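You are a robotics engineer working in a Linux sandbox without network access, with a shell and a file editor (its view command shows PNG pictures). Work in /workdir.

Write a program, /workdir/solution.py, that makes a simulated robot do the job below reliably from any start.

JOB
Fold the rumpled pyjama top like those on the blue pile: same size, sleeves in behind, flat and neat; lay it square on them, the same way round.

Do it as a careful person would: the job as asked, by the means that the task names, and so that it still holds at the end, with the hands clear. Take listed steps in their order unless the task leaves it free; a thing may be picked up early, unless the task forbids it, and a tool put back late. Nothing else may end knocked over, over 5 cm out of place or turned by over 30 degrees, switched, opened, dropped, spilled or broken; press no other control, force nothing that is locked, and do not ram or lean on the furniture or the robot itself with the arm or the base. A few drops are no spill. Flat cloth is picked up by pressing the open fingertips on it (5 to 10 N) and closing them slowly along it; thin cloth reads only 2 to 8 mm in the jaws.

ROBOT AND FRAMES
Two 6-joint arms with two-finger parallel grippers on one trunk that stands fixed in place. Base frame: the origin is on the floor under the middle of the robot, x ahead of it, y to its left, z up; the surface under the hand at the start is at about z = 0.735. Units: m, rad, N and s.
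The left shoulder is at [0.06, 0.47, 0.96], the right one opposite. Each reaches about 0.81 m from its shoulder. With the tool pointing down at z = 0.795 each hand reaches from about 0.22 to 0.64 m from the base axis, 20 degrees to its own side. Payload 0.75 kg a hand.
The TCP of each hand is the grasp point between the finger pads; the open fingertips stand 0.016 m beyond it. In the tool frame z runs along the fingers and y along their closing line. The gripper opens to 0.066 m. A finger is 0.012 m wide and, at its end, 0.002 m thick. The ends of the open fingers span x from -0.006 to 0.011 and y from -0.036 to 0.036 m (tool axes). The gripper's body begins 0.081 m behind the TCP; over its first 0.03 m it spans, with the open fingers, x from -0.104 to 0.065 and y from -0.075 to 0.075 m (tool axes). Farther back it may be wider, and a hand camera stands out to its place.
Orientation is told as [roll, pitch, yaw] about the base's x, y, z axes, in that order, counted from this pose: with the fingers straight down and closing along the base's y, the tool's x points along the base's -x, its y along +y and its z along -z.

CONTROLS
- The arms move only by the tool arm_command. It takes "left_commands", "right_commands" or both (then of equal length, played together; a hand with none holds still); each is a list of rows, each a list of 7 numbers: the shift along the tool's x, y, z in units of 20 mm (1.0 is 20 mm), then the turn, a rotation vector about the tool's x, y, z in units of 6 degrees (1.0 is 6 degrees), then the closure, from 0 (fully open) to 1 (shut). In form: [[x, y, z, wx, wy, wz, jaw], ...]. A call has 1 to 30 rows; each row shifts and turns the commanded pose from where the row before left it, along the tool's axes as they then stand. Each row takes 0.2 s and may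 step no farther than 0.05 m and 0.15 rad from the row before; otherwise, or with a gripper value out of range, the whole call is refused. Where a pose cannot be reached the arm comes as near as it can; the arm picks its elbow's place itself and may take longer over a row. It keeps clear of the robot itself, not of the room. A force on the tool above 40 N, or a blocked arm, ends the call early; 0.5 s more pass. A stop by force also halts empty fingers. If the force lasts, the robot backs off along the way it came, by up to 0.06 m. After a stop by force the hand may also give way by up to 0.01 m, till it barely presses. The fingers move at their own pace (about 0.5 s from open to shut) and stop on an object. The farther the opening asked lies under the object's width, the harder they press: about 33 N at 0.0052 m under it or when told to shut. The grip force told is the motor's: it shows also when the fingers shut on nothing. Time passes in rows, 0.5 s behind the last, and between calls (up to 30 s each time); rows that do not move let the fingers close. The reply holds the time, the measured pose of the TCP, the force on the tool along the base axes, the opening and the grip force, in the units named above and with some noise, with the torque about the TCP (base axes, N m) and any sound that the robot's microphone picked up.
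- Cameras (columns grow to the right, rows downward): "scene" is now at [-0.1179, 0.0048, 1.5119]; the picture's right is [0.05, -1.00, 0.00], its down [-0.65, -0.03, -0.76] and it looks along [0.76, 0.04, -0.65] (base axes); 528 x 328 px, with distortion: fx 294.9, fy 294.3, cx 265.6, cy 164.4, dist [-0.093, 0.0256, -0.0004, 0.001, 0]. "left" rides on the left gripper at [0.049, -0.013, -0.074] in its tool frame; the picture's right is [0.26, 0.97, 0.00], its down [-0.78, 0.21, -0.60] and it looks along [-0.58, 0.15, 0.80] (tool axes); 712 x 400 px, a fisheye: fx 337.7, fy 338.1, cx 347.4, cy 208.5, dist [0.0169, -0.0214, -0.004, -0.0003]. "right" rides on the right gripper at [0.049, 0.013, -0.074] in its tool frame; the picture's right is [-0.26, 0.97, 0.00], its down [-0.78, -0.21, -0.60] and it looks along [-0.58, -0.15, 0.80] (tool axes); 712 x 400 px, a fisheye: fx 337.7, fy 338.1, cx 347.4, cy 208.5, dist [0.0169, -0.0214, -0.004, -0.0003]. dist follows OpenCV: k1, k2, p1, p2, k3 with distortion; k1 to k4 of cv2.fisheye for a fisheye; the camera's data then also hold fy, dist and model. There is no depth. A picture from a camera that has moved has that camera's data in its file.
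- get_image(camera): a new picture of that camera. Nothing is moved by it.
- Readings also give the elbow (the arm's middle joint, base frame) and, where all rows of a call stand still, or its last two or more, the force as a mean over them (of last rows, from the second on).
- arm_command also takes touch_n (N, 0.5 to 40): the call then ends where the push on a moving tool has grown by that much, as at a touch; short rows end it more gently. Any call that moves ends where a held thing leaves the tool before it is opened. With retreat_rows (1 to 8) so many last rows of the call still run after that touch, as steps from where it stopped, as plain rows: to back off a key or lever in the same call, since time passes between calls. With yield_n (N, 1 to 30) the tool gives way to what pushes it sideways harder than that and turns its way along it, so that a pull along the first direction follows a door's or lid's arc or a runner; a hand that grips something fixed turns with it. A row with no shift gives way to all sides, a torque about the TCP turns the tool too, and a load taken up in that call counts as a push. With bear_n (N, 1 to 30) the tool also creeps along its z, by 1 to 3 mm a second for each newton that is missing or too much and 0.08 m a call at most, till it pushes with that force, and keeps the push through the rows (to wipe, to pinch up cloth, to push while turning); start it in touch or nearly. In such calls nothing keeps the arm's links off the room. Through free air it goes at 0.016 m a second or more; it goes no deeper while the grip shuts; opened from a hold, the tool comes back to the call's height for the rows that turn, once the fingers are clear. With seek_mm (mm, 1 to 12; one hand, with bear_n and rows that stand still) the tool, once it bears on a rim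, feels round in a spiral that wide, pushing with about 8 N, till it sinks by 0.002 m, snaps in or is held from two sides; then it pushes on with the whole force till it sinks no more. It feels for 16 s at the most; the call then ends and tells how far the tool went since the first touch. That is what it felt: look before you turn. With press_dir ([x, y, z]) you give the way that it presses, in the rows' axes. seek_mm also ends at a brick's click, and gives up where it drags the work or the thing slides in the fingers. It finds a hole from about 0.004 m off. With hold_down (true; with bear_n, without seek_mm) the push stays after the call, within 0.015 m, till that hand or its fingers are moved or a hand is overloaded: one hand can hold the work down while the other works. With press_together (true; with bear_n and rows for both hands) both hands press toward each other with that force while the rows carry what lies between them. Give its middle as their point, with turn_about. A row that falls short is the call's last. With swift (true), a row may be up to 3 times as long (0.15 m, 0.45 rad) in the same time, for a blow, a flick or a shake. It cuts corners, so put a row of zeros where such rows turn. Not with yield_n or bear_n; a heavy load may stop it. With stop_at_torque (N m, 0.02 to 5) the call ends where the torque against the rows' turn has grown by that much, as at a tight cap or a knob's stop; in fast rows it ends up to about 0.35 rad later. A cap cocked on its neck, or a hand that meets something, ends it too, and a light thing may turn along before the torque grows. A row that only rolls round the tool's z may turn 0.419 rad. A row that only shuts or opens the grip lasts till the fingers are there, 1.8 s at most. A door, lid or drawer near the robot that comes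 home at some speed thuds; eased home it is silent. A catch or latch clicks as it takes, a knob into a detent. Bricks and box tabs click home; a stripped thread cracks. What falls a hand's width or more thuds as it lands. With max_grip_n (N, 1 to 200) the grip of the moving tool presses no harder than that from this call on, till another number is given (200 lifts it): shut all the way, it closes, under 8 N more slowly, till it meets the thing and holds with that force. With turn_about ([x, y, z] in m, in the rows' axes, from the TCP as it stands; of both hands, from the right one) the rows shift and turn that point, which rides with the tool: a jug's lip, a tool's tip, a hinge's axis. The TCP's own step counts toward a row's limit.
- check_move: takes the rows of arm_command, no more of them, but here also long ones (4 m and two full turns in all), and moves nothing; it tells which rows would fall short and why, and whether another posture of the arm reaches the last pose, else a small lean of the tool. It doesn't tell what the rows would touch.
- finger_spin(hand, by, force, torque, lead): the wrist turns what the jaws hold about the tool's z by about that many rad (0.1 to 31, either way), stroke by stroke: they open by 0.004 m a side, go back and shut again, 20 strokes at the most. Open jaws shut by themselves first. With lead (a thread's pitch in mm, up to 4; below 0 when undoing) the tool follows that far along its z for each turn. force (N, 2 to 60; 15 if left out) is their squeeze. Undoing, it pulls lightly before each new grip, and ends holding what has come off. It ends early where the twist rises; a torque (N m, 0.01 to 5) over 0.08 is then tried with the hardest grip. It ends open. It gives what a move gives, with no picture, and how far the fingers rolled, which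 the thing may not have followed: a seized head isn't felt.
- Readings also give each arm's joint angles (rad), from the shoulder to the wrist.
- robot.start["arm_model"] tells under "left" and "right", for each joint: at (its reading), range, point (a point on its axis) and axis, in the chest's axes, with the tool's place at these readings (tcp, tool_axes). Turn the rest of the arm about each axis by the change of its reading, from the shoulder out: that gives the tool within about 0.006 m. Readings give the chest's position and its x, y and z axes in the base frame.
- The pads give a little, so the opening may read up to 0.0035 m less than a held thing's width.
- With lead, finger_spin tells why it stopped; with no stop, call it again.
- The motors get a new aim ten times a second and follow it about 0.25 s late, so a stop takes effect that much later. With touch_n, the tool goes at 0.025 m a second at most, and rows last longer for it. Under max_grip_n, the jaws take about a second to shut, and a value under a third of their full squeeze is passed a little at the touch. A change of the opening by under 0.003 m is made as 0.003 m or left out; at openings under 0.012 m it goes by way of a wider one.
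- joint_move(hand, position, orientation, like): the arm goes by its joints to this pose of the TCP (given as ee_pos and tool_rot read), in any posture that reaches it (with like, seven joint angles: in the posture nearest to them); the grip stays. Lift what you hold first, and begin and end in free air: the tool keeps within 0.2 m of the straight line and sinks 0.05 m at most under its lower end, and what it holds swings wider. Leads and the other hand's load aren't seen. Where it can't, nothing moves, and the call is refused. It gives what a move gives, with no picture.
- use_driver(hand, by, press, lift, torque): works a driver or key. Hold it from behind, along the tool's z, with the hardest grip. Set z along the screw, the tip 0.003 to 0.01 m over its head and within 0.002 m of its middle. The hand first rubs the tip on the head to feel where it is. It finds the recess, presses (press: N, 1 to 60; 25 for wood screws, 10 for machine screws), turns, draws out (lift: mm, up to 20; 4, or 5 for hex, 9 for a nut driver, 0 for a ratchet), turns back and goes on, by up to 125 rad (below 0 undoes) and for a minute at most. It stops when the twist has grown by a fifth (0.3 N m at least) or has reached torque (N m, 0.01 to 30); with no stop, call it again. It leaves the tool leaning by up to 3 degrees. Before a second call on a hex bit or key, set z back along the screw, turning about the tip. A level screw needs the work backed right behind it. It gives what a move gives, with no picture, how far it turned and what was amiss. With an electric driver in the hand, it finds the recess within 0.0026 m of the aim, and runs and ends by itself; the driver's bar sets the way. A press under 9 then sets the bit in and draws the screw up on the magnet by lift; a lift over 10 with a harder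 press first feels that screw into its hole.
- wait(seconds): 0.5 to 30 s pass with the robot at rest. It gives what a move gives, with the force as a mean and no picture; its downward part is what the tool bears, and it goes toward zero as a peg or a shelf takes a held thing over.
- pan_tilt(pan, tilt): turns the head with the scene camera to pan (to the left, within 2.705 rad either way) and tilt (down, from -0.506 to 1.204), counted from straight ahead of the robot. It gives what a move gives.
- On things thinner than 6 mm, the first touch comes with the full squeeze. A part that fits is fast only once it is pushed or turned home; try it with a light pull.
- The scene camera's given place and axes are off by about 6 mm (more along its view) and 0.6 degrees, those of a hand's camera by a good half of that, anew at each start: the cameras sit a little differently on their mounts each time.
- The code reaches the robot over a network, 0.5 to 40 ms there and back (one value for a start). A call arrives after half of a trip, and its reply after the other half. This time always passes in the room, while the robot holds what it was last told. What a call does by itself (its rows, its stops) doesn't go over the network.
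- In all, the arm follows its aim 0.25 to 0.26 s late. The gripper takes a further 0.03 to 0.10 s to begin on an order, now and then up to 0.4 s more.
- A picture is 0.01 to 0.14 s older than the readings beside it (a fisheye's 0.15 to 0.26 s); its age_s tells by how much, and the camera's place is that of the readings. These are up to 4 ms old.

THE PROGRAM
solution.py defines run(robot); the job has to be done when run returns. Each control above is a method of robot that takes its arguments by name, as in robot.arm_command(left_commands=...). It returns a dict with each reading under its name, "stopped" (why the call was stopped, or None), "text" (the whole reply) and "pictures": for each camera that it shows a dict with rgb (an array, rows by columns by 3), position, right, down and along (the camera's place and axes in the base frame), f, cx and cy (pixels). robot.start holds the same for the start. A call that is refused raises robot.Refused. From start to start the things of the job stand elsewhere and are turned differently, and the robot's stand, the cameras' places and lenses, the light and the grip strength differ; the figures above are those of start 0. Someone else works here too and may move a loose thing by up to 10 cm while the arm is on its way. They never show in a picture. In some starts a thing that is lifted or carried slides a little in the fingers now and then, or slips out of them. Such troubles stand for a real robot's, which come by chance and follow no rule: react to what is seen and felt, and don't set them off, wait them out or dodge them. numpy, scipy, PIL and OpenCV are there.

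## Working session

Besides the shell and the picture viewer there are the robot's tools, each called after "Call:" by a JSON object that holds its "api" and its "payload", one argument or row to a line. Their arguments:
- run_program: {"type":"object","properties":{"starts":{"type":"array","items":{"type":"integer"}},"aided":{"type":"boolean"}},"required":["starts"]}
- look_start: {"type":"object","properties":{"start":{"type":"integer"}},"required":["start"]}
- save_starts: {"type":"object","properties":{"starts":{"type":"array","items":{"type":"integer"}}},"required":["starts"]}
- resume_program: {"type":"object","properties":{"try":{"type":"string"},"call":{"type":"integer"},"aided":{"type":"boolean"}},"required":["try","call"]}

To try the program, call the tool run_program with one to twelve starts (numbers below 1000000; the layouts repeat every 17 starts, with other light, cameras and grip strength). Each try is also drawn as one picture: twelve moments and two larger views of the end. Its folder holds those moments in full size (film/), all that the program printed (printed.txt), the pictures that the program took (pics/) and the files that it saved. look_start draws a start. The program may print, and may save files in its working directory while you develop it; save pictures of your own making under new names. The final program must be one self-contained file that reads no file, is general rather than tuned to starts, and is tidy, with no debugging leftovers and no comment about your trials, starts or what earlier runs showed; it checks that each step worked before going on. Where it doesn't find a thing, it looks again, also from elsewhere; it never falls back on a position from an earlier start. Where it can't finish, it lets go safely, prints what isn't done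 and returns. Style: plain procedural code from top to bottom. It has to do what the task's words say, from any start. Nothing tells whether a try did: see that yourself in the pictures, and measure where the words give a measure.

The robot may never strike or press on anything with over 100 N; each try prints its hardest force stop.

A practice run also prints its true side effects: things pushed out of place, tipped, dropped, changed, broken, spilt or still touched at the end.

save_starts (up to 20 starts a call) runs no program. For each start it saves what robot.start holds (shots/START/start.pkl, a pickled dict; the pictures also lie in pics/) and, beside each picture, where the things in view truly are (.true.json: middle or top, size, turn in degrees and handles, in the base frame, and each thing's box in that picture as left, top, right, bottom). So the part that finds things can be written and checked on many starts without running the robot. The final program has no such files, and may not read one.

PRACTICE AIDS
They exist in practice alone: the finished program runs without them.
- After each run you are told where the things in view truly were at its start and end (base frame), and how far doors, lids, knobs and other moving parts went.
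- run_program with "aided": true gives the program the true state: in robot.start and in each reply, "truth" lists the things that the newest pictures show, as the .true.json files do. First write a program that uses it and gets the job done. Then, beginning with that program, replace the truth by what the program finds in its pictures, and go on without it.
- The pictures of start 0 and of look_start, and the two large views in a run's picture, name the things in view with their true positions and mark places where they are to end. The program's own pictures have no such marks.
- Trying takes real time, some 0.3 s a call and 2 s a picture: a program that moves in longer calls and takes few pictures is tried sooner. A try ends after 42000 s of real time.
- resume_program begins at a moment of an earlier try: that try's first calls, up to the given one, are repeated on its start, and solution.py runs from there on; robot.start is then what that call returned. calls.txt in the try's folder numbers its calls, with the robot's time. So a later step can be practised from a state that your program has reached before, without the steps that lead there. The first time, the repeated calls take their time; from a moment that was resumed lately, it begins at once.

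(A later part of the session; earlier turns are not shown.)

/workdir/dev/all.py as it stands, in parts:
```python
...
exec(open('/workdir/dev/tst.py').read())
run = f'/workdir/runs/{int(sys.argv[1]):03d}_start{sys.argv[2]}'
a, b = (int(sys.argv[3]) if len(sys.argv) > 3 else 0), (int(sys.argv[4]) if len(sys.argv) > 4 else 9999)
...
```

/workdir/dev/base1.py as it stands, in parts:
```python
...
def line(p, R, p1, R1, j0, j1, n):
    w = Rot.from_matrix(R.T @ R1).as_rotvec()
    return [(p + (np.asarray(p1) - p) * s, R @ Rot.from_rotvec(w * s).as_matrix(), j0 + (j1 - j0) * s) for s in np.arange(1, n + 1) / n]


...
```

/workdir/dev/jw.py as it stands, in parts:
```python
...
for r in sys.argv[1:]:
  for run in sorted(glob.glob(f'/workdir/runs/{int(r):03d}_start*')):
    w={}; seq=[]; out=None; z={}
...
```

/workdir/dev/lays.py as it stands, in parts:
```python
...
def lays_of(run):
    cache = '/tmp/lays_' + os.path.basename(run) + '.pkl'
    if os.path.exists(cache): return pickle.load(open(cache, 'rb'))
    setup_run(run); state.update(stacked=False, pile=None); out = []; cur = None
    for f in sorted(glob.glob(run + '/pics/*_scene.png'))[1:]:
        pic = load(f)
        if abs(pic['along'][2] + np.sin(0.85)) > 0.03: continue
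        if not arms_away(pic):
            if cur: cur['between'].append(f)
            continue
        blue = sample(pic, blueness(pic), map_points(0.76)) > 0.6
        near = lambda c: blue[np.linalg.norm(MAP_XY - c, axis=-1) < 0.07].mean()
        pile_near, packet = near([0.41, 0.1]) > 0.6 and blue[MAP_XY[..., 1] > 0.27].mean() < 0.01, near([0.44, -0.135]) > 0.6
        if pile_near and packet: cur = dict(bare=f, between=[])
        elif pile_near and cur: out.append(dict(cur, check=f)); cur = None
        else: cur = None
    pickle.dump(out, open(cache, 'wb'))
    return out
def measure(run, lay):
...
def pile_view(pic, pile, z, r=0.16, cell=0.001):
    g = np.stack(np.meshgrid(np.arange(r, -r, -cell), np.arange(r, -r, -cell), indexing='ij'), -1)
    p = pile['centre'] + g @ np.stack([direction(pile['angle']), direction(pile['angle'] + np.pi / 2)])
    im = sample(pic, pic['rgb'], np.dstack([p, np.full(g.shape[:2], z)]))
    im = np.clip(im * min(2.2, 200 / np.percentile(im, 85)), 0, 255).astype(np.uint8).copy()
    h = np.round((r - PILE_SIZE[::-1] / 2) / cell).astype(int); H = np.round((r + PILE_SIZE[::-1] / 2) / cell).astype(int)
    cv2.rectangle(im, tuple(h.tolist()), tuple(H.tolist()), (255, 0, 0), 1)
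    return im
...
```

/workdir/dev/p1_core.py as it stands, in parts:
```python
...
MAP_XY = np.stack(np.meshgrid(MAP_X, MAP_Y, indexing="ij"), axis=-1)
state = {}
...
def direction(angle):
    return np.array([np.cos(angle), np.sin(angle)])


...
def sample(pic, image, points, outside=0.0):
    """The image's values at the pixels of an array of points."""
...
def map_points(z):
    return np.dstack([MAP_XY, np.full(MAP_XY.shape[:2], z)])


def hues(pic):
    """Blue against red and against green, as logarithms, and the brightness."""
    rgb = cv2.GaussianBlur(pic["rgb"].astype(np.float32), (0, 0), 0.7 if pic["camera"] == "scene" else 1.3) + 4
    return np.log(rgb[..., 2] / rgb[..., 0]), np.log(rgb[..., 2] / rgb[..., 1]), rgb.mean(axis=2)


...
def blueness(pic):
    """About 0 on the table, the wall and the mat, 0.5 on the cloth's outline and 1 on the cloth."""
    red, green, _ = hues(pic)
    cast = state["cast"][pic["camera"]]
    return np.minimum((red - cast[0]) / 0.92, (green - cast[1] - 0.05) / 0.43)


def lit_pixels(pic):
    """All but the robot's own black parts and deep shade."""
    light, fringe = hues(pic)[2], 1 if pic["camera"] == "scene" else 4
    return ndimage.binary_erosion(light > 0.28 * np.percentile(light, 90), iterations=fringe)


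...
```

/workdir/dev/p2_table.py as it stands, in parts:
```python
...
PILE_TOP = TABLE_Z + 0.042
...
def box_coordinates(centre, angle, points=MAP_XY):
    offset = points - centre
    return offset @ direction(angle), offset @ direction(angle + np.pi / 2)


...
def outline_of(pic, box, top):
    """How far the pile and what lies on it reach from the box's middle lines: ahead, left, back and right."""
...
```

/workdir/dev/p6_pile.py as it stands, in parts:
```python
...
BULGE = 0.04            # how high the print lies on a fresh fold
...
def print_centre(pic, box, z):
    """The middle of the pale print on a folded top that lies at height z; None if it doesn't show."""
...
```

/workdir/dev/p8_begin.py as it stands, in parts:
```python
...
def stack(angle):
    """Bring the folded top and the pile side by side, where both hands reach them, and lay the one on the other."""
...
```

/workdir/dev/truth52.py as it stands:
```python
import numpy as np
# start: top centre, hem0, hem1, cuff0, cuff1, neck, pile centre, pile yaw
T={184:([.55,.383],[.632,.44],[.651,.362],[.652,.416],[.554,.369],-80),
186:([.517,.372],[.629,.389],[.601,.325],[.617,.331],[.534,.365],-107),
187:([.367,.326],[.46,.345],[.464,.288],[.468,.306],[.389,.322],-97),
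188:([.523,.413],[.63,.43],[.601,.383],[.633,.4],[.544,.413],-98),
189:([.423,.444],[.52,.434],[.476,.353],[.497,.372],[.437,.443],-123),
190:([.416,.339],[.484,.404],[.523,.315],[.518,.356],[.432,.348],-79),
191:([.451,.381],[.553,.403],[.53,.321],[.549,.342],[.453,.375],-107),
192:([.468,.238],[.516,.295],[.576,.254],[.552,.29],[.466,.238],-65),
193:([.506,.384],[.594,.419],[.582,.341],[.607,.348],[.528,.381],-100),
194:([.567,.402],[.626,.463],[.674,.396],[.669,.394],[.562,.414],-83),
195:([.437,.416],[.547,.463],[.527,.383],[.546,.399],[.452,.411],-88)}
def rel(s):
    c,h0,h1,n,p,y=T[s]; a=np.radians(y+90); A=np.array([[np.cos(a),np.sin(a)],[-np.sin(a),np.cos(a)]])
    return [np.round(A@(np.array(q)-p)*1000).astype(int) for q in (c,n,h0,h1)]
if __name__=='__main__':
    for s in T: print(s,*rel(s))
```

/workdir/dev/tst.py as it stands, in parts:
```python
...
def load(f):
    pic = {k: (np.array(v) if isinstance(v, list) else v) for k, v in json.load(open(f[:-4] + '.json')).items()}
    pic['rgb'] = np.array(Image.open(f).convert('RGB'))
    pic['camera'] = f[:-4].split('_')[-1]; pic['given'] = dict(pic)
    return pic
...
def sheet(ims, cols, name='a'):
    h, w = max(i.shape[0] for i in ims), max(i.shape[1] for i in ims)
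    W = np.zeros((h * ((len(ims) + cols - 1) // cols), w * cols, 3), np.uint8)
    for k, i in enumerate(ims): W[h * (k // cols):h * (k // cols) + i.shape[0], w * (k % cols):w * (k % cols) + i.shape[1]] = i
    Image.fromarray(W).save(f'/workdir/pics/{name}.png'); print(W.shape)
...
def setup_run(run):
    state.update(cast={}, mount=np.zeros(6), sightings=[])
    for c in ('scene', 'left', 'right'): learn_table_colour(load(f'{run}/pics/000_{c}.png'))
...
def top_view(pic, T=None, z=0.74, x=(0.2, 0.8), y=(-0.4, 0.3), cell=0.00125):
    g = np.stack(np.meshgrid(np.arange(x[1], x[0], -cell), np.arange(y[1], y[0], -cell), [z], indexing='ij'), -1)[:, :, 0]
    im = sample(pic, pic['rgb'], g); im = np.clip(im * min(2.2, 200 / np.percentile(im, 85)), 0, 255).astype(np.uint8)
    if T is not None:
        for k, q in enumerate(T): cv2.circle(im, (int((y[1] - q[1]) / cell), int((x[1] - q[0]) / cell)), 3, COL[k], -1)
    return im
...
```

View /workdir/pics/a.png

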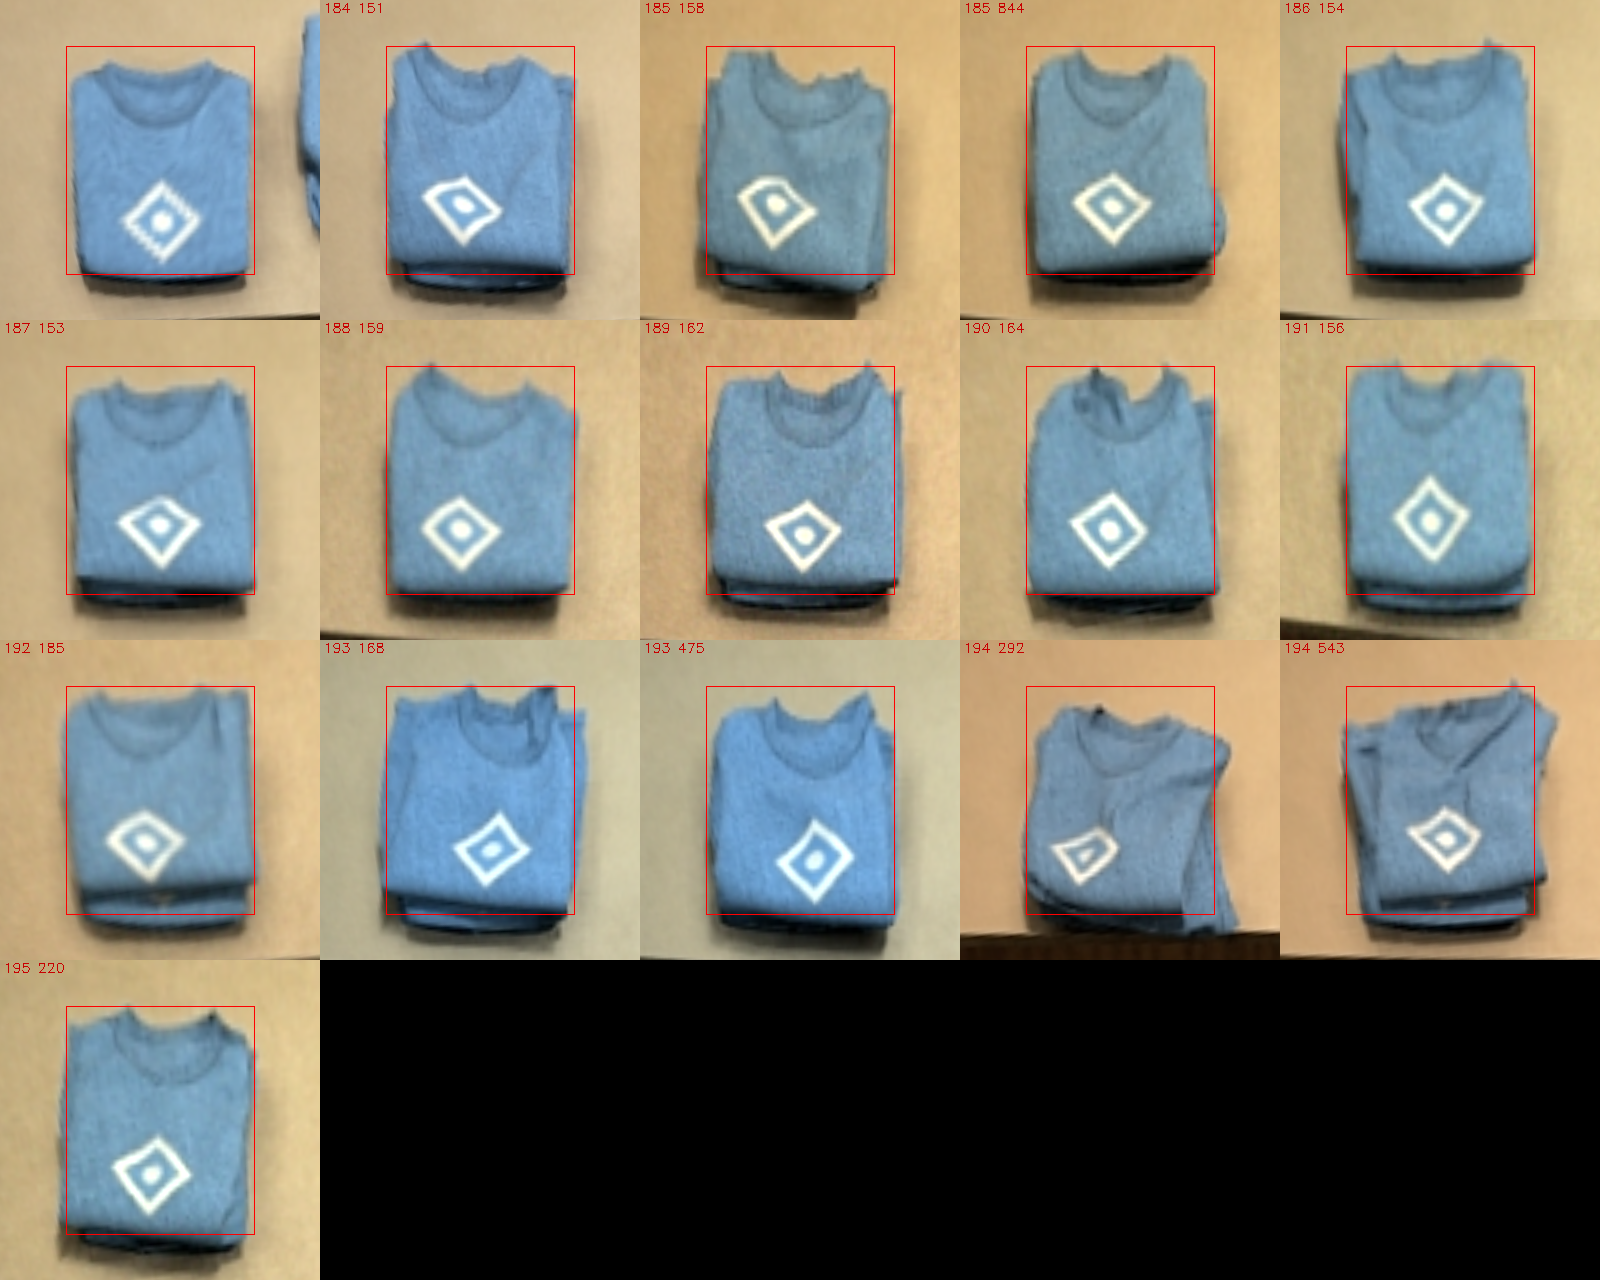

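```bash
cd /workdir/dev; cat > held.py <<'EOF'
from lays import *
ims=[]
for r in sys.argv[1].split(','):
  for run in sorted(glob.glob(f'/workdir/runs/{int(r):03d}_start*')):
    for lay in lays_of(run):
        m = measure(run, lay); pile=m['pile']; state['stacked']=False
        pr=print_centre(m['a'], pile, PILE_TOP); row=[]
        for f in lay['between']:
            pic=load(f); spot=print_centre(pic,pile,PILE_TOP+BULGE)
            o=outline_of(pic,pile,PILE_TOP+0.02)*1000-m['bare']
            dark=1-sample(pic,lit_pixels(pic),map_points(0.8))[np.linalg.norm(MAP_XY-pile['centre']-[0.17,0.09],axis=-1)<0.06].mean()
            if spot is None or dark<0.3: continue
            over=np.maximum(o,0); aside=np.array([over[1, 1:3].mean() - over[3, 4:6].mean(), over[1, 4:].mean() - over[3, :3].mean()])
            print(run[-3:],f[-13:-10],'held  print',(np.array(box_coordinates(pr,pile['angle'],spot))*1000).round(),'aside',aside.round(),'L',o[1].round().astype(int),'R',o[3,::-1].round().astype(int))
            row.append((f,pic))
        o=m['over']; print(run[-3:],lay['check'][-13:-10],'CHECK print',m['print'] is not None and m['print'].round(),'collar',m['collar'].round(),'L',o[1].round().astype(int),'R',o[3,::-1].round().astype(int))
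        if len(row)>1:
            for f,pic in [(lay['bare'],m['a'])]+row[:1]+row[-1:]+[(lay['check'],m['pic'])]:
                im=pile_view(pic,pile,PILE_TOP+0.015); cv2.putText(im,run[-3:]+' '+f[-13:-10],(3,12),0,0.45,(200,0,0)); ims.append(im)
sheet(ims,4)
EOF
python3 held.py 52
```

```text
184 137 held  print [ 4. 18.] aside [2. 6.] L [-24   0   4   6   6   6   7] R [-24  -4  -1   0   0  -1   0]
184 151 CHECK print [ 1. 15.] collar [-1.  9.] L [-2  5  8  7  8  9  9] R [ 2  1  2  2  0 -1 -1]
185 145 held  print [ 5. 29.] aside [3. 7.] L [-28   1   5   9   8   9   4] R [-31 -13  -8  -6  -4  -2  -1]
185 158 CHECK print [-2. 24.] collar [-5. -7.] L [ 4  5  7 10 11 12  6] R [-7 -1 -2 -1 -1 -2 -1]
185 844 CHECK print [0. 8.] collar [-4.  6.] L [-1 -2 -2 -1 -1  0 -1] R [-3 -4 -2  0  6 15 -1]
186 140 held  print [ 1. -7.] aside [ 4. -4.] L [-7  3  5  7  3  0 -2] R [-14 -11  -7  -2   5   6   5]
186 154 CHECK print [-2. -5.] collar [3. 2.] L [ 9 11 11  9  3  0 -2] R [-2 -2 -1  3  5  6  5]
187 140 held  print [ 4. -1.] aside [ 0. -6.] L [-2 -2 -4 -3 -4 -4 -3] R [-18 -18  -4   0   6   7   4]
187 153 CHECK print [-1. -1.] collar [-3.  1.] L [-2 -2 -2 -3 -3 -2 -1] R [0 2 3 4 6 6 4]
188 146 held  print [-4. 24.] aside [0. 1.] L [-2 -1  0  3  4  4  3] R [-17 -12  -3   2   3   4   2]
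188 159 CHECK print [-6. 21.] collar [-3.  7.] L [0 1 2 4 4 5 5] R [1 8 6 6 5 4 2]
189 144 held  print [-7. 12.] aside [ 8. 12.] L [-16   5  10  13  13  15  10] R [-27 -22  -4   1   1   1   0]
189 149 held  print [ 0. -4.] aside [-5. -8.] L [-12  -5   0   2   0   2   4] R [-19   2   7  12  14  14   2]
189 162 CHECK print [-6. -6.] collar [ -4. -17.] L [-4 -1  3  3  0  3  4] R [12 12 12 14 15 14 10]
190 146 held  print [-1. -2.] aside [ -1. -18.] L [-28  -8  -1   0  -4  -3  -4] R [-28 -14   3   7  14  19  21]
190 151 held  print [-1.  9.] aside [-1. -3.] L [-26  -6   1   5   4   6   8] R [-26 -18   3   5   8   9  11]
190 164 CHECK print [-3.  7.] collar [ 3. -6.] L [-10  -2   5   6   6   8   8] R [4 4 6 7 8 7 9]
191 141 held  print [ 3. 12.] aside [5. 4.] L [-2  3  7  7  6  5  3] R [-11  -5  -6  -2   0   1   0]
191 156 CHECK print [4. 8.] collar [11. 11.] L [3 4 7 6 4 4 2] R [-3 -2 -2  0  1  1  0]
192 173 held  print [ 1. 13.] aside [ 5. -2.] L [ 4  4  6  6  4  2 -2] R [-24  -9  -3   2   6   7   0]
192 185 CHECK print [ 2. 13.] collar [ 6. 12.] L [10 10  9  7  4  4 -2] R [ 0  1  3  5  6  7 -1]
193 150 held  print [-16.  -6.] aside [ 5. 10.] L [ 2  6  6 10 12 13 12] R [-26 -20   2   5   4   4   0]
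193 155 held  print [ -0. -12.] aside [-6.  2.] L [ 1 -2  6 10 11 11  5] R [-10   8  10  11  12  10   0]
193 168 CHECK print [ -5. -13.] collar [  0. -30.] L [ 0  6 10 11 12 12  6] R [16 17 14 13 10 10  2]
193 463 held  print [-12. -18.] aside [ 0. -7.] L [-12  -6  -6   0   2   0   0] R [-28  -4  -1   3   6   9  10]
193 475 CHECK print [-16. -16.] collar [-17. -18.] L [-6 -3  0  2  3  1  1] R [-2  4  5  6  8  8 10]
194 276 held  print [18. 39.] aside [ 11. -11.] L [-24  10  12  14  12   6  -2] R [-28  -6  -6   2  16  22  14]
194 279 held  print [-1. 37.] aside [ 0. -1.] L [-28  -4   0   8  10  12   8] R [-30 -20   0  -2   4  10  18]
194 292 CHECK print [-8. 29.] collar [-12.  -1.] L [-10  -4  -2   4   8  12  10] R [-8 10  6  4 10 14 18]
194 526 held  print [ 9. 14.] aside [20. -1.] L [-36  22  18   8   0  -4  -4] R [-10  -2  -2   0   2   2   0]
194 531 held  print [ 5. -3.] aside [ 5. -7.] L [-32  10   6   2  -4  -4  -4] R [-8 -6  6  6 10  8  2]
194 543 CHECK print [ 7. -8.] collar [  3. -20.] L [10 10  6  2 -4 -2 -4] R [16 12 10 10 10 12  2]
195 208 held  print [-5.  6.] aside [ 4. 10.] L [ 8  2  6 12  9 10 11] R [-26 -20  -6  -4   0   0   0]
195 220 CHECK print [-7.  6.] collar [ -2. -18.] L [ 4  8 10 12 10 12 13] R [ 2  2  0 -2 -2  0  0]
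(1600, 1280, 3)
```

View /workdir/pics/a.png

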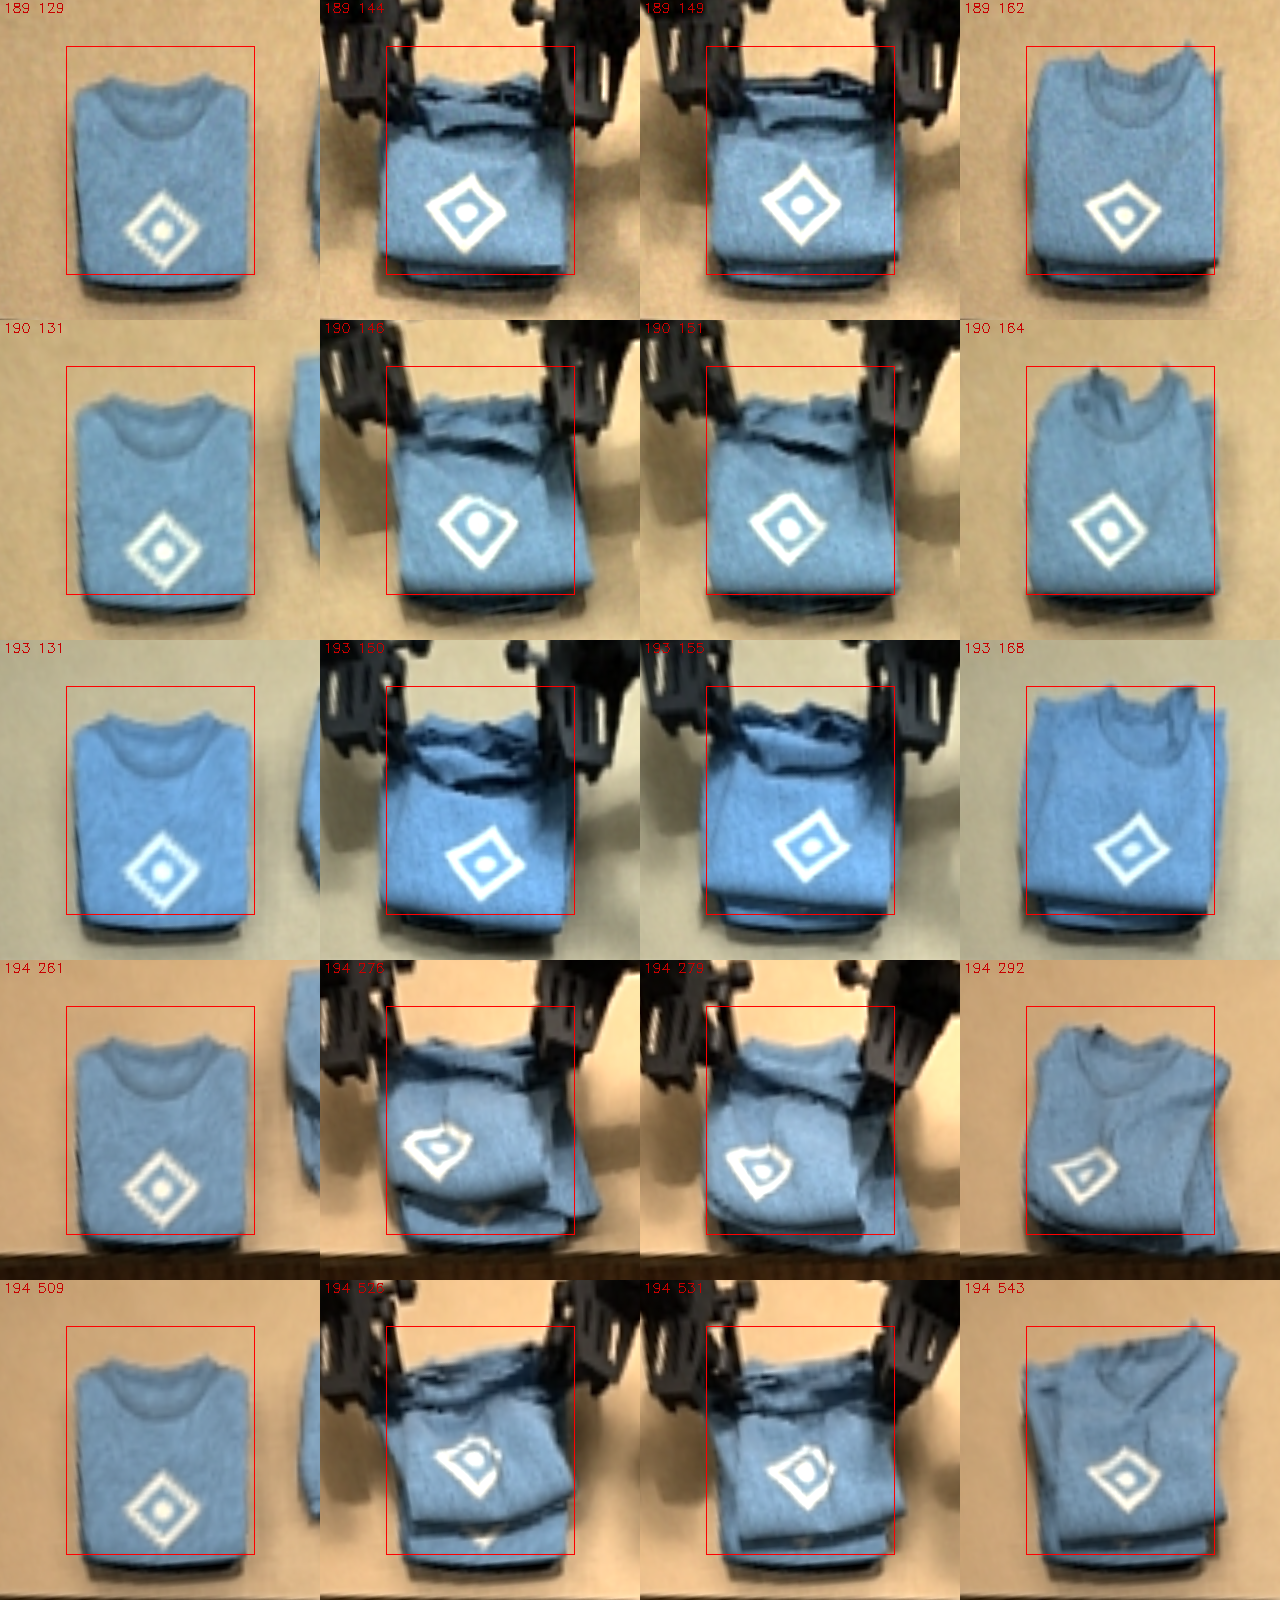

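```bash
cd /workdir/dev; cat > coll.py <<'EOF'
# collects all lays with pictures and truth
from lays import *
import truth52
D=[]
for r in (48,49,50,51,52):
  for run in sorted(glob.glob(f'/workdir/runs/{r:03d}_start*')):
    if not os.path.exists(run+'/pics/000_scene.png'): continue
    L=lays_of(run); s=int(run.split('start')[-1])
    T=[]
    if os.path.exists(run+'/log.txt'):
        for l in open(run+'/log.txt'):
            if 'TRUE wiped' in l:
                n=[int(x) for x in re.findall(r'-?\d+',l.split('centre')[1])]
                T.append(dict(c=np.array(n[:2]),fold=(n[4]+n[7])/2,neck=np.array(n[16:18]),corners=np.array(n[4:16]).reshape(4,3)))
    for k,lay in enumerate(L):
        m=measure(run,lay); pile=m['pile']; held=[]
        for f in lay['between']:
            pic=load(f)
            dark=1-sample(pic,lit_pixels(pic),map_points(0.8))[np.linalg.norm(MAP_XY-pile['centre']-[0.17,0.09],axis=-1)<0.06].mean()
            if dark>0.25 and print_centre(pic,pile,PILE_TOP+BULGE) is not None: held.append(pic)
        t=T[k] if len(T)==len(L) else None
        if r==52 and k==len(L)-1 and s in truth52.T:
            c,n,_,_=truth52.rel(s); t=dict(c=c-[2,3],neck=n-[3,5],fold=np.nan)
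        D.append(dict(m,name=f'{s}.{k}',held=held,truth=t,cast=dict(state['cast']),run=r))
        print(r,s,k,len(held),t and t['c'])
pickle.dump(D,open('/tmp/coll.pkl','wb'))
EOF
time python3 coll.py | tr '\n' ';'; cat > prof.py <<'EOF'
from lays import *
D=pickle.load(open('/tmp/coll.pkl','rb')); ims=[]
for d in D:
    if d['run']<49: continue
    state['cast']=d['cast']; pile=d['pile']; pic=d['held'][-1] if d['held'] else d['pic']
    im=pile_view(pic,pile,PILE_TOP+0.02)[170:,40:280].copy()
    if d['truth']:
        y=int(160-(d['truth']['c'][0]-93)-170); cv2.line(im,(0,y),(25,y),(0,255,0),2)
    cv2.putText(im,d['name'],(3,12),0,0.45,(200,0,0)); ims.append(im)
sheet(ims,7)
EOF
python3 prof.py
```

```text
48 120 0 1 [-57  -1];48 122 0 1 [-21   3];48 124 0 2 [-17  -1];48 126 0 0 [7 7];48 134 0 2 [-29 -16];49 136 0 2 [-22  -3];49 137 0 1 [-14  -6];49 139 0 1 [-7  0];49 140 0 1 [6 1];49 140 1 1 [-1  1];49 141 0 2 [-13  -8];49 143 0 2 [-14   3];49 144 0 1 [-19   5];49 146 0 1 [-13   5];49 148 0 1 [-15  -4];49 149 0 1 [-6 -1];49 150 0 1 [-9 -3];49 152 0 2 [-1  4];50 155 0 1 [-15  -8];50 159 0 2 [-6 -6];50 162 0 1 [-8  1];50 164 0 3 [-31 -10];50 168 0 2 [-30 -10];51 172 0 2 None;51 173 0 1 None;51 174 0 3 None;51 175 0 1 None;51 176 0 1 None;51 177 0 1 None;51 178 0 1 None;51 179 0 1 None;51 179 1 2 None;51 180 0 2 None;51 181 0 1 None;51 182 0 1 None;51 183 0 2 None;52 184 0 1 [-4 11];52 185 0 1 None;52 185 1 1 None;52 186 0 1 [-20  -1];52 187 0 1 [-24  -2];52 188 0 2 [-23  -6];52 189 0 2 [-14 -10];52 190 0 2 [-19  -9];52 191 0 1 [-6  2];52 192 0 1 [ 0 -4];52 193 0 2 None;52 193 1 1 [-24  -4];52 194 0 2 None;52 194 1 2 [  2 -16];52 195 0 1 [-17   3];(1050, 1680, 3)
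real	1m24.268s
user	1m6.779s
sys	0m13.777s
```

View /workdir/pics/a.png

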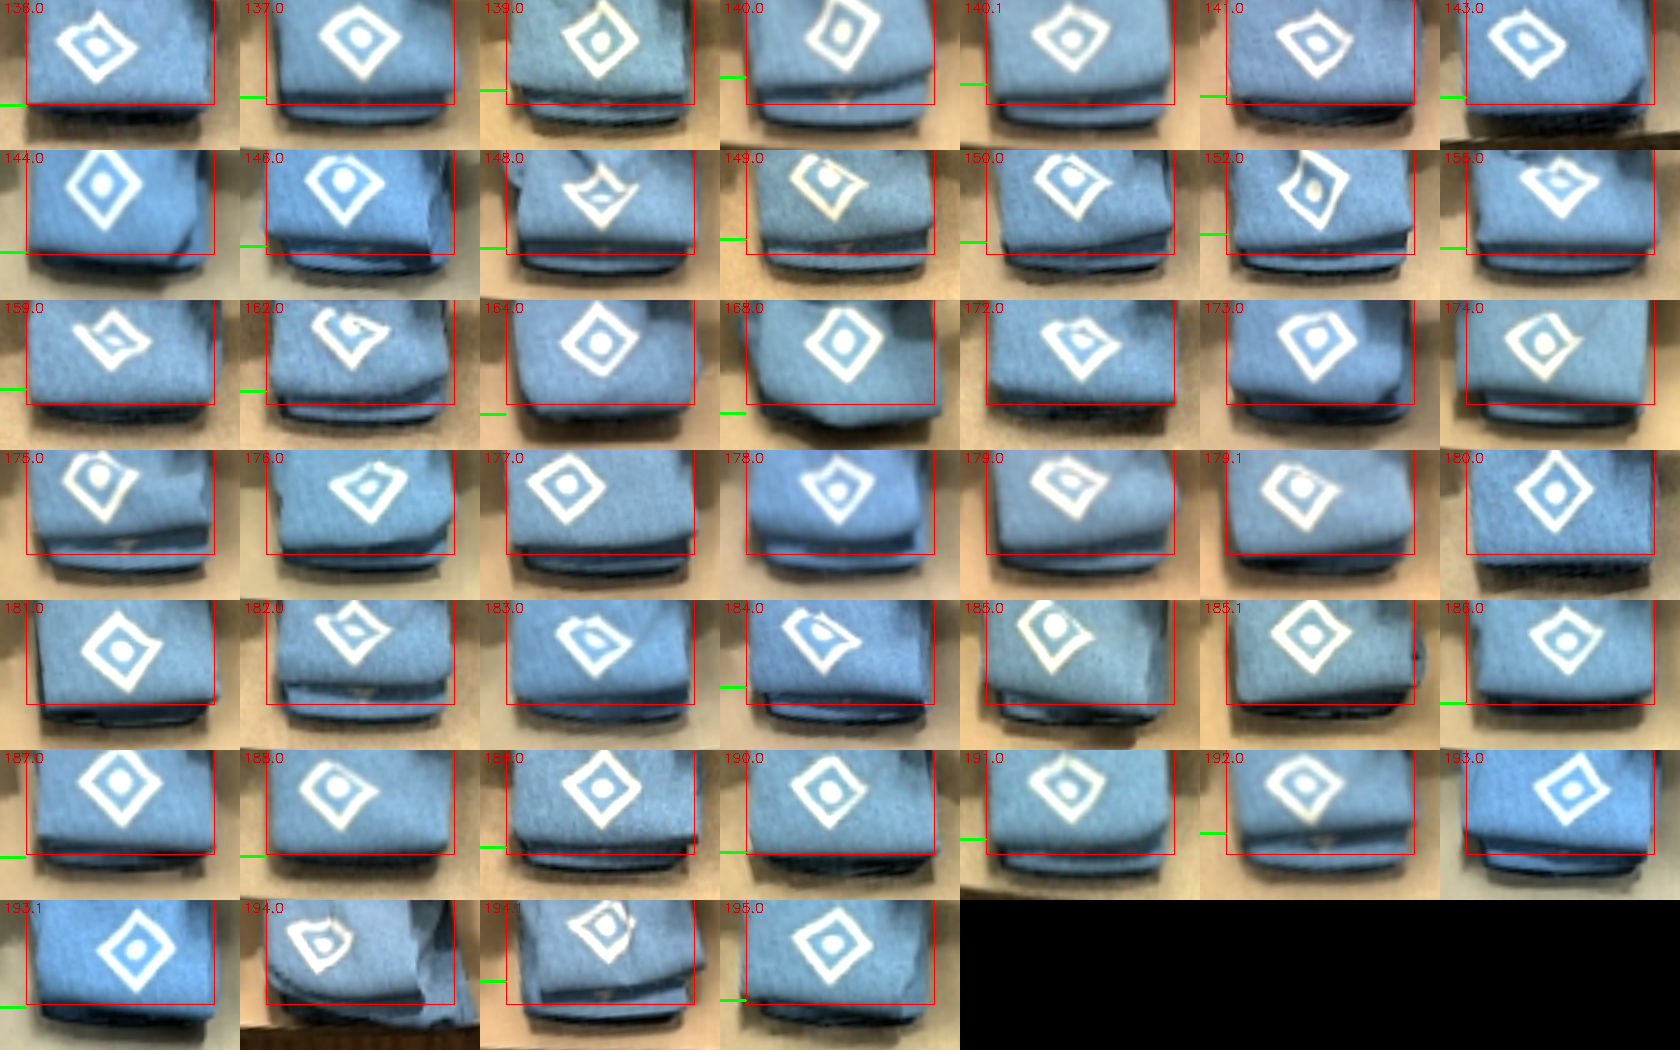

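```bash
cd /workdir/dev; cat > prof2.py <<'EOF'
from lays import *
D=pickle.load(open('/tmp/coll.pkl','rb'))
def fold_edge(pic, box, z, thr=0.62):
    ways = np.arange(0.05, 0.17, 0.001)
    grid = np.stack(np.meshgrid(-ways, np.arange(-0.065, 0.065, 0.002), indexing="ij"), axis=-1)
    points = box["centre"] + grid @ np.stack([direction(box["angle"]), direction(box["angle"] + np.pi / 2)])
    points = np.dstack([points, np.full(grid.shape[:2], z)])
    light, blue = (np.median(sample(pic, layer, points), axis=1) for layer in (hues(pic)[2], blueness(pic)))
    return ways[np.argmax((light < thr * np.median(light[:20])) | (blue < 0.35))], light.min()/np.median(light[:20]), light[:62].min()/np.median(light[:20])
R=[]
for d in D:
    state['cast']=d['cast']; pile=d['pile']
    b=fold_edge(d['a'],pile,PILE_TOP)[0]*1000; c,mn,mn2=fold_edge(d['pic'],pile,PILE_TOP+0.02); c*=1000
    h=fold_edge(d['held'][-1],pile,PILE_TOP+0.02)[0]*1000 if d['held'] else np.nan
    pr=print_centre(d['a'],pile,PILE_TOP); ph=(print_centre(d['held'][-1],pile,PILE_TOP+BULGE)-pr)@direction(pile['angle'])*1000 if d['held'] else np.nan
    t=d['truth']
    print(d['name'],f'bare {b:.0f} held {h:.0f} check {c:.0f} dark {mn:.2f} {mn2:.2f} print {ph:.0f} collar {d["collar"][0]:.0f} front {d["over"][0].mean():.0f}', t and f"c {t['c'][0]} fold {t['fold']} neck {t['neck'][0]}")
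    if t and d['held']: R.append([b,h,c,ph,d['collar'][0],d['over'][0].mean(),t['c'][0],t['fold'],t['neck'][0]])
R=np.array(R); R=R[R[:,6]>-40]
for nm,v in dict(held=-R[:,1],heldrel=R[:,0]-R[:,1],check=-R[:,2],checkrel=R[:,0]-R[:,2],print=R[:,3],mix=(R[:,3]-R[:,1])/2,mixrel=(R[:,3]+R[:,0]-R[:,1])/2,collar=R[:,4],front=R[:,5]).items():
    print(nm,*[f'{k}: {np.nanmean(R[:,i]-v):.1f} +- {np.nanstd(R[:,i]-v):.1f}' for k,i in (('c',6),('fold',7),('neck',8))], f'mid {np.nanmean((R[:,7]+R[:,8])/2-v):.1f} +- {np.nanstd((R[:,7]+R[:,8])/2-v):.1f}')
print(np.nanmean(R,0),np.nanstd(R,0))
EOF
python3 prof2.py
```

```text
120.0 bare 117 held 149 check 150 dark 0.32 0.94 print -28 collar -24 front 2 c -57 fold -144.0 neck 60
122.0 bare 117 held 116 check 117 dark 0.16 0.72 print -8 collar -9 front 7 c -21 fold -108.5 neck 80
124.0 bare 116 held 108 check 111 dark 0.16 0.61 print -2 collar -6 front -2 c -17 fold -108.0 neck 86
126.0 bare 114 held nan check 86 dark 0.22 0.41 print nan collar 29 front 25 c 7 fold -78.5 neck 118
134.0 bare 116 held 115 check 117 dark 0.16 0.72 print 3 collar -1 front -4 c -29 fold -112.0 neck 40
136.0 bare 113 held 108 check 110 dark 0.11 0.59 print -8 collar -2 front -2 c -22 fold -116.0 neck 80
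137.0 bare 115 held 97 check 97 dark 0.25 0.29 print -0 collar -1 front -0 c -14 fold -100.5 neck 80
139.0 bare 115 held 99 check 103 dark 0.25 0.35 print -0 collar 8 front 14 c -7 fold -97.0 neck 87
140.0 bare 117 held 92 check 94 dark 0.28 0.42 print 9 collar 18 front 27 c 6 fold -84.5 neck 105
140.1 bare 116 held 99 check 100 dark 0.28 0.36 print 5 collar 19 front 21 c -1 fold -93.5 neck 104
141.0 bare 115 held 106 check 108 dark 0.21 0.49 print -1 collar 4 front 8 c -13 fold -103.5 neck 98
143.0 bare 114 held 116 check 120 dark 0.09 0.77 print -4 collar 0 front 7 c -14 fold -104.5 neck 96
144.0 bare 114 held 113 check 115 dark 0.18 0.70 print 4 collar -6 front 5 c -19 fold -104.5 neck 90
146.0 bare 115 held 96 check 98 dark 0.24 0.33 print 4 collar -4 front 6 c -13 fold -100.5 neck 88
148.0 bare 115 held 93 check 96 dark 0.21 0.27 print -4 collar -8 front 3 c -15 fold -102.5 neck 82
149.0 bare 115 held 95 check 98 dark 0.25 0.32 print 5 collar 5 front 9 c -6 fold -93.0 neck 92
150.0 bare 113 held 103 check 104 dark 0.23 0.37 print 5 collar 3 front 11 c -9 fold -96.5 neck 94
152.0 bare 116 held 101 check 102 dark 0.23 0.33 print 0 collar 4 front 23 c -1 fold -92.0 neck 100
155.0 bare 117 held 100 check 100 dark 0.24 0.29 print 9 collar 10 front 6 c -15 fold -99.5 neck 15
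159.0 bare 113 held 109 check 109 dark 0.23 0.53 print 0 collar 11 front 25 c -6 fold -104.5 neck 56
162.0 bare 115 held 102 check 104 dark 0.25 0.38 print 8 collar 6 front 11 c -8 fold -94.5 neck 98
164.0 bare 116 held 112 check 115 dark 0.15 0.69 print -3 collar 10 front -0 c -31 fold -123.5 neck 54
168.0 bare 115 held 123 check 124 dark 0.14 0.79 print -3 collar -3 front -6 c -30 fold -110.0 neck 77
172.0 bare 115 held 102 check 103 dark 0.15 0.42 print -3 collar -11 front 4 None
173.0 bare 114 held 104 check 107 dark 0.12 0.50 print -1 collar -9 front 1 None
174.0 bare 115 held 100 check 102 dark 0.21 0.33 print -5 collar -9 front 7 None
175.0 bare 114 held 92 check 93 dark 0.28 0.35 print 5 collar 6 front 15 None
176.0 bare 112 held 102 check 103 dark 0.20 0.33 print 3 collar -1 front 7 None
177.0 bare 114 held 102 check 102 dark 0.22 0.34 print 1 collar 18 front 17 None
178.0 bare 113 held 94 check 95 dark 0.32 0.36 print 3 collar 8 front 18 None
179.0 bare 114 held 99 check 101 dark 0.25 0.39 print 5 collar 3 front 5 None
179.1 bare 114 held 105 check 104 dark 0.13 0.46 print -6 collar -8 front 3 None
180.0 bare 116 held 116 check 118 dark 0.16 0.77 print -2 collar -6 front 5 None
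181.0 bare 118 held 109 check 112 dark 0.11 0.63 print -11 collar -14 front -5 None
182.0 bare 113 held 89 check 94 dark 0.26 0.36 print 10 collar 13 front 11 None
183.0 bare 113 held 97 check 104 dark 0.26 0.37 print -2 collar 6 front 11 None
184.0 bare 115 held 96 check 98 dark 0.21 0.30 print 4 collar -1 front 8 c -4 fold nan neck 102
185.0 bare 116 held 107 check 114 dark 0.21 0.68 print 5 collar -5 front 3 None
185.1 bare 116 held 100 check 101 dark 0.12 0.24 print 5 collar -4 front 7 None
186.0 bare 113 held 103 check 104 dark 0.13 0.29 print 1 collar 3 front 13 c -20 fold nan neck 86
187.0 bare 115 held 100 check 101 dark 0.19 0.30 print 4 collar -3 front 1 c -24 fold nan neck 77
188.0 bare 113 held 106 check 106 dark 0.14 0.48 print -4 collar -3 front 6 c -23 fold nan neck 87
189.0 bare 114 held 98 check 101 dark 0.19 0.29 print 0 collar -4 front 10 c -14 fold nan neck 86
190.0 bare 115 held 110 check 110 dark 0.11 0.58 print -1 collar 3 front 9 c -19 fold nan neck 83
191.0 bare 115 held 99 check 103 dark 0.25 0.40 print 3 collar 11 front 19 c -6 fold nan neck 98
192.0 bare 112 held 84 check 85 dark 0.33 0.37 print 1 collar 6 front 14 c 0 fold nan neck 97
193.0 bare 116 held 99 check 102 dark 0.21 0.33 print -0 collar 0 front 14 None
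193.1 bare 115 held 111 check 113 dark 0.10 0.67 print -12 collar -17 front -1 c -24 fold nan neck 81
194.0 bare 111 held 99 check 107 dark 0.13 0.44 print -1 collar -12 front -4 None
194.1 bare 111 held 95 check 95 dark 0.17 0.36 print 5 collar 3 front 10 c 2 fold nan neck 101
195.0 bare 116 held 111 check 112 dark 0.15 0.63 print -5 collar -2 front 9 c -17 fold nan neck 91
held c: 90.1 +- 6.8 fold: 2.6 +- 6.6 neck: 187.7 +- 18.1 mid 94.3 +- 12.6
heldrel c: -24.7 +- 6.9 fold: -112.6 +- 6.7 neck: 73.0 +- 18.4 mid -20.9 +- 12.9
check c: 91.8 +- 6.9 fold: 4.4 +- 6.5 neck: 189.4 +- 18.4 mid 96.1 +- 12.9
checkrel c: -23.0 +- 6.9 fold: -110.7 +- 6.6 neck: 74.7 +- 18.6 mid -19.0 +- 13.2
print c: -14.1 +- 8.0 fold: -103.3 +- 6.6 neck: 83.6 +- 19.4 mid -11.6 +- 13.6
mix c: 38.0 +- 6.5 fold: -50.4 +- 5.5 neck: 135.6 +- 18.4 mid 41.3 +- 12.6
mixrel c: -19.4 +- 6.6 fold: -107.9 +- 5.5 neck: 78.3 +- 18.6 mid -16.2 +- 12.7
collar c: -15.2 +- 8.1 fold: -105.1 +- 8.7 neck: 82.4 +- 20.2 mid -13.4 +- 14.7
front c: -21.9 +- 5.7 fold: -110.3 +- 6.7 neck: 75.8 +- 17.4 mid -18.7 +- 11.7
[ 114.75   103.625  105.313    0.537    1.687    8.334  -13.562 -102.333   84.094] [ 1.414  8.425  8.498  4.85   7.585  8.155  9.45   8.732 18.913]
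```

```bash
cd /workdir/dev; cat > sq2.py <<'EOF'
# sq2.py RUN START first last : table pictures of a final-build run in which at least the left or right arm is away
from lays import *
run=f'/workdir/runs/{int(sys.argv[1]):03d}_start{sys.argv[2]}'; setup_run(run); ims=[]
for f in sorted(glob.glob(run+'/pics/*_scene.png'))[1:]:
    n=int(os.path.basename(f).split('_')[0])
    if not int(sys.argv[3])<=n<=int(sys.argv[4]): continue
    pic=load(f)
    if abs(pic['along'][2] + np.sin(0.85)) > 0.03: continue
    if sample(pic, lit_pixels(pic), map_points(0.78)[180:330, 60:450]).mean() < 0.97: continue
    im=top_view(pic,None,0.74,(0.2,0.8),(-0.42,0.38),0.0036).copy(); cv2.putText(im,str(n),(3,12),0,0.45,(200,0,0)); ims.append(im)
sheet(ims,8)
EOF
python3 sq2.py 52 185 158 850
```

```text
(1503, 1784, 3)
```

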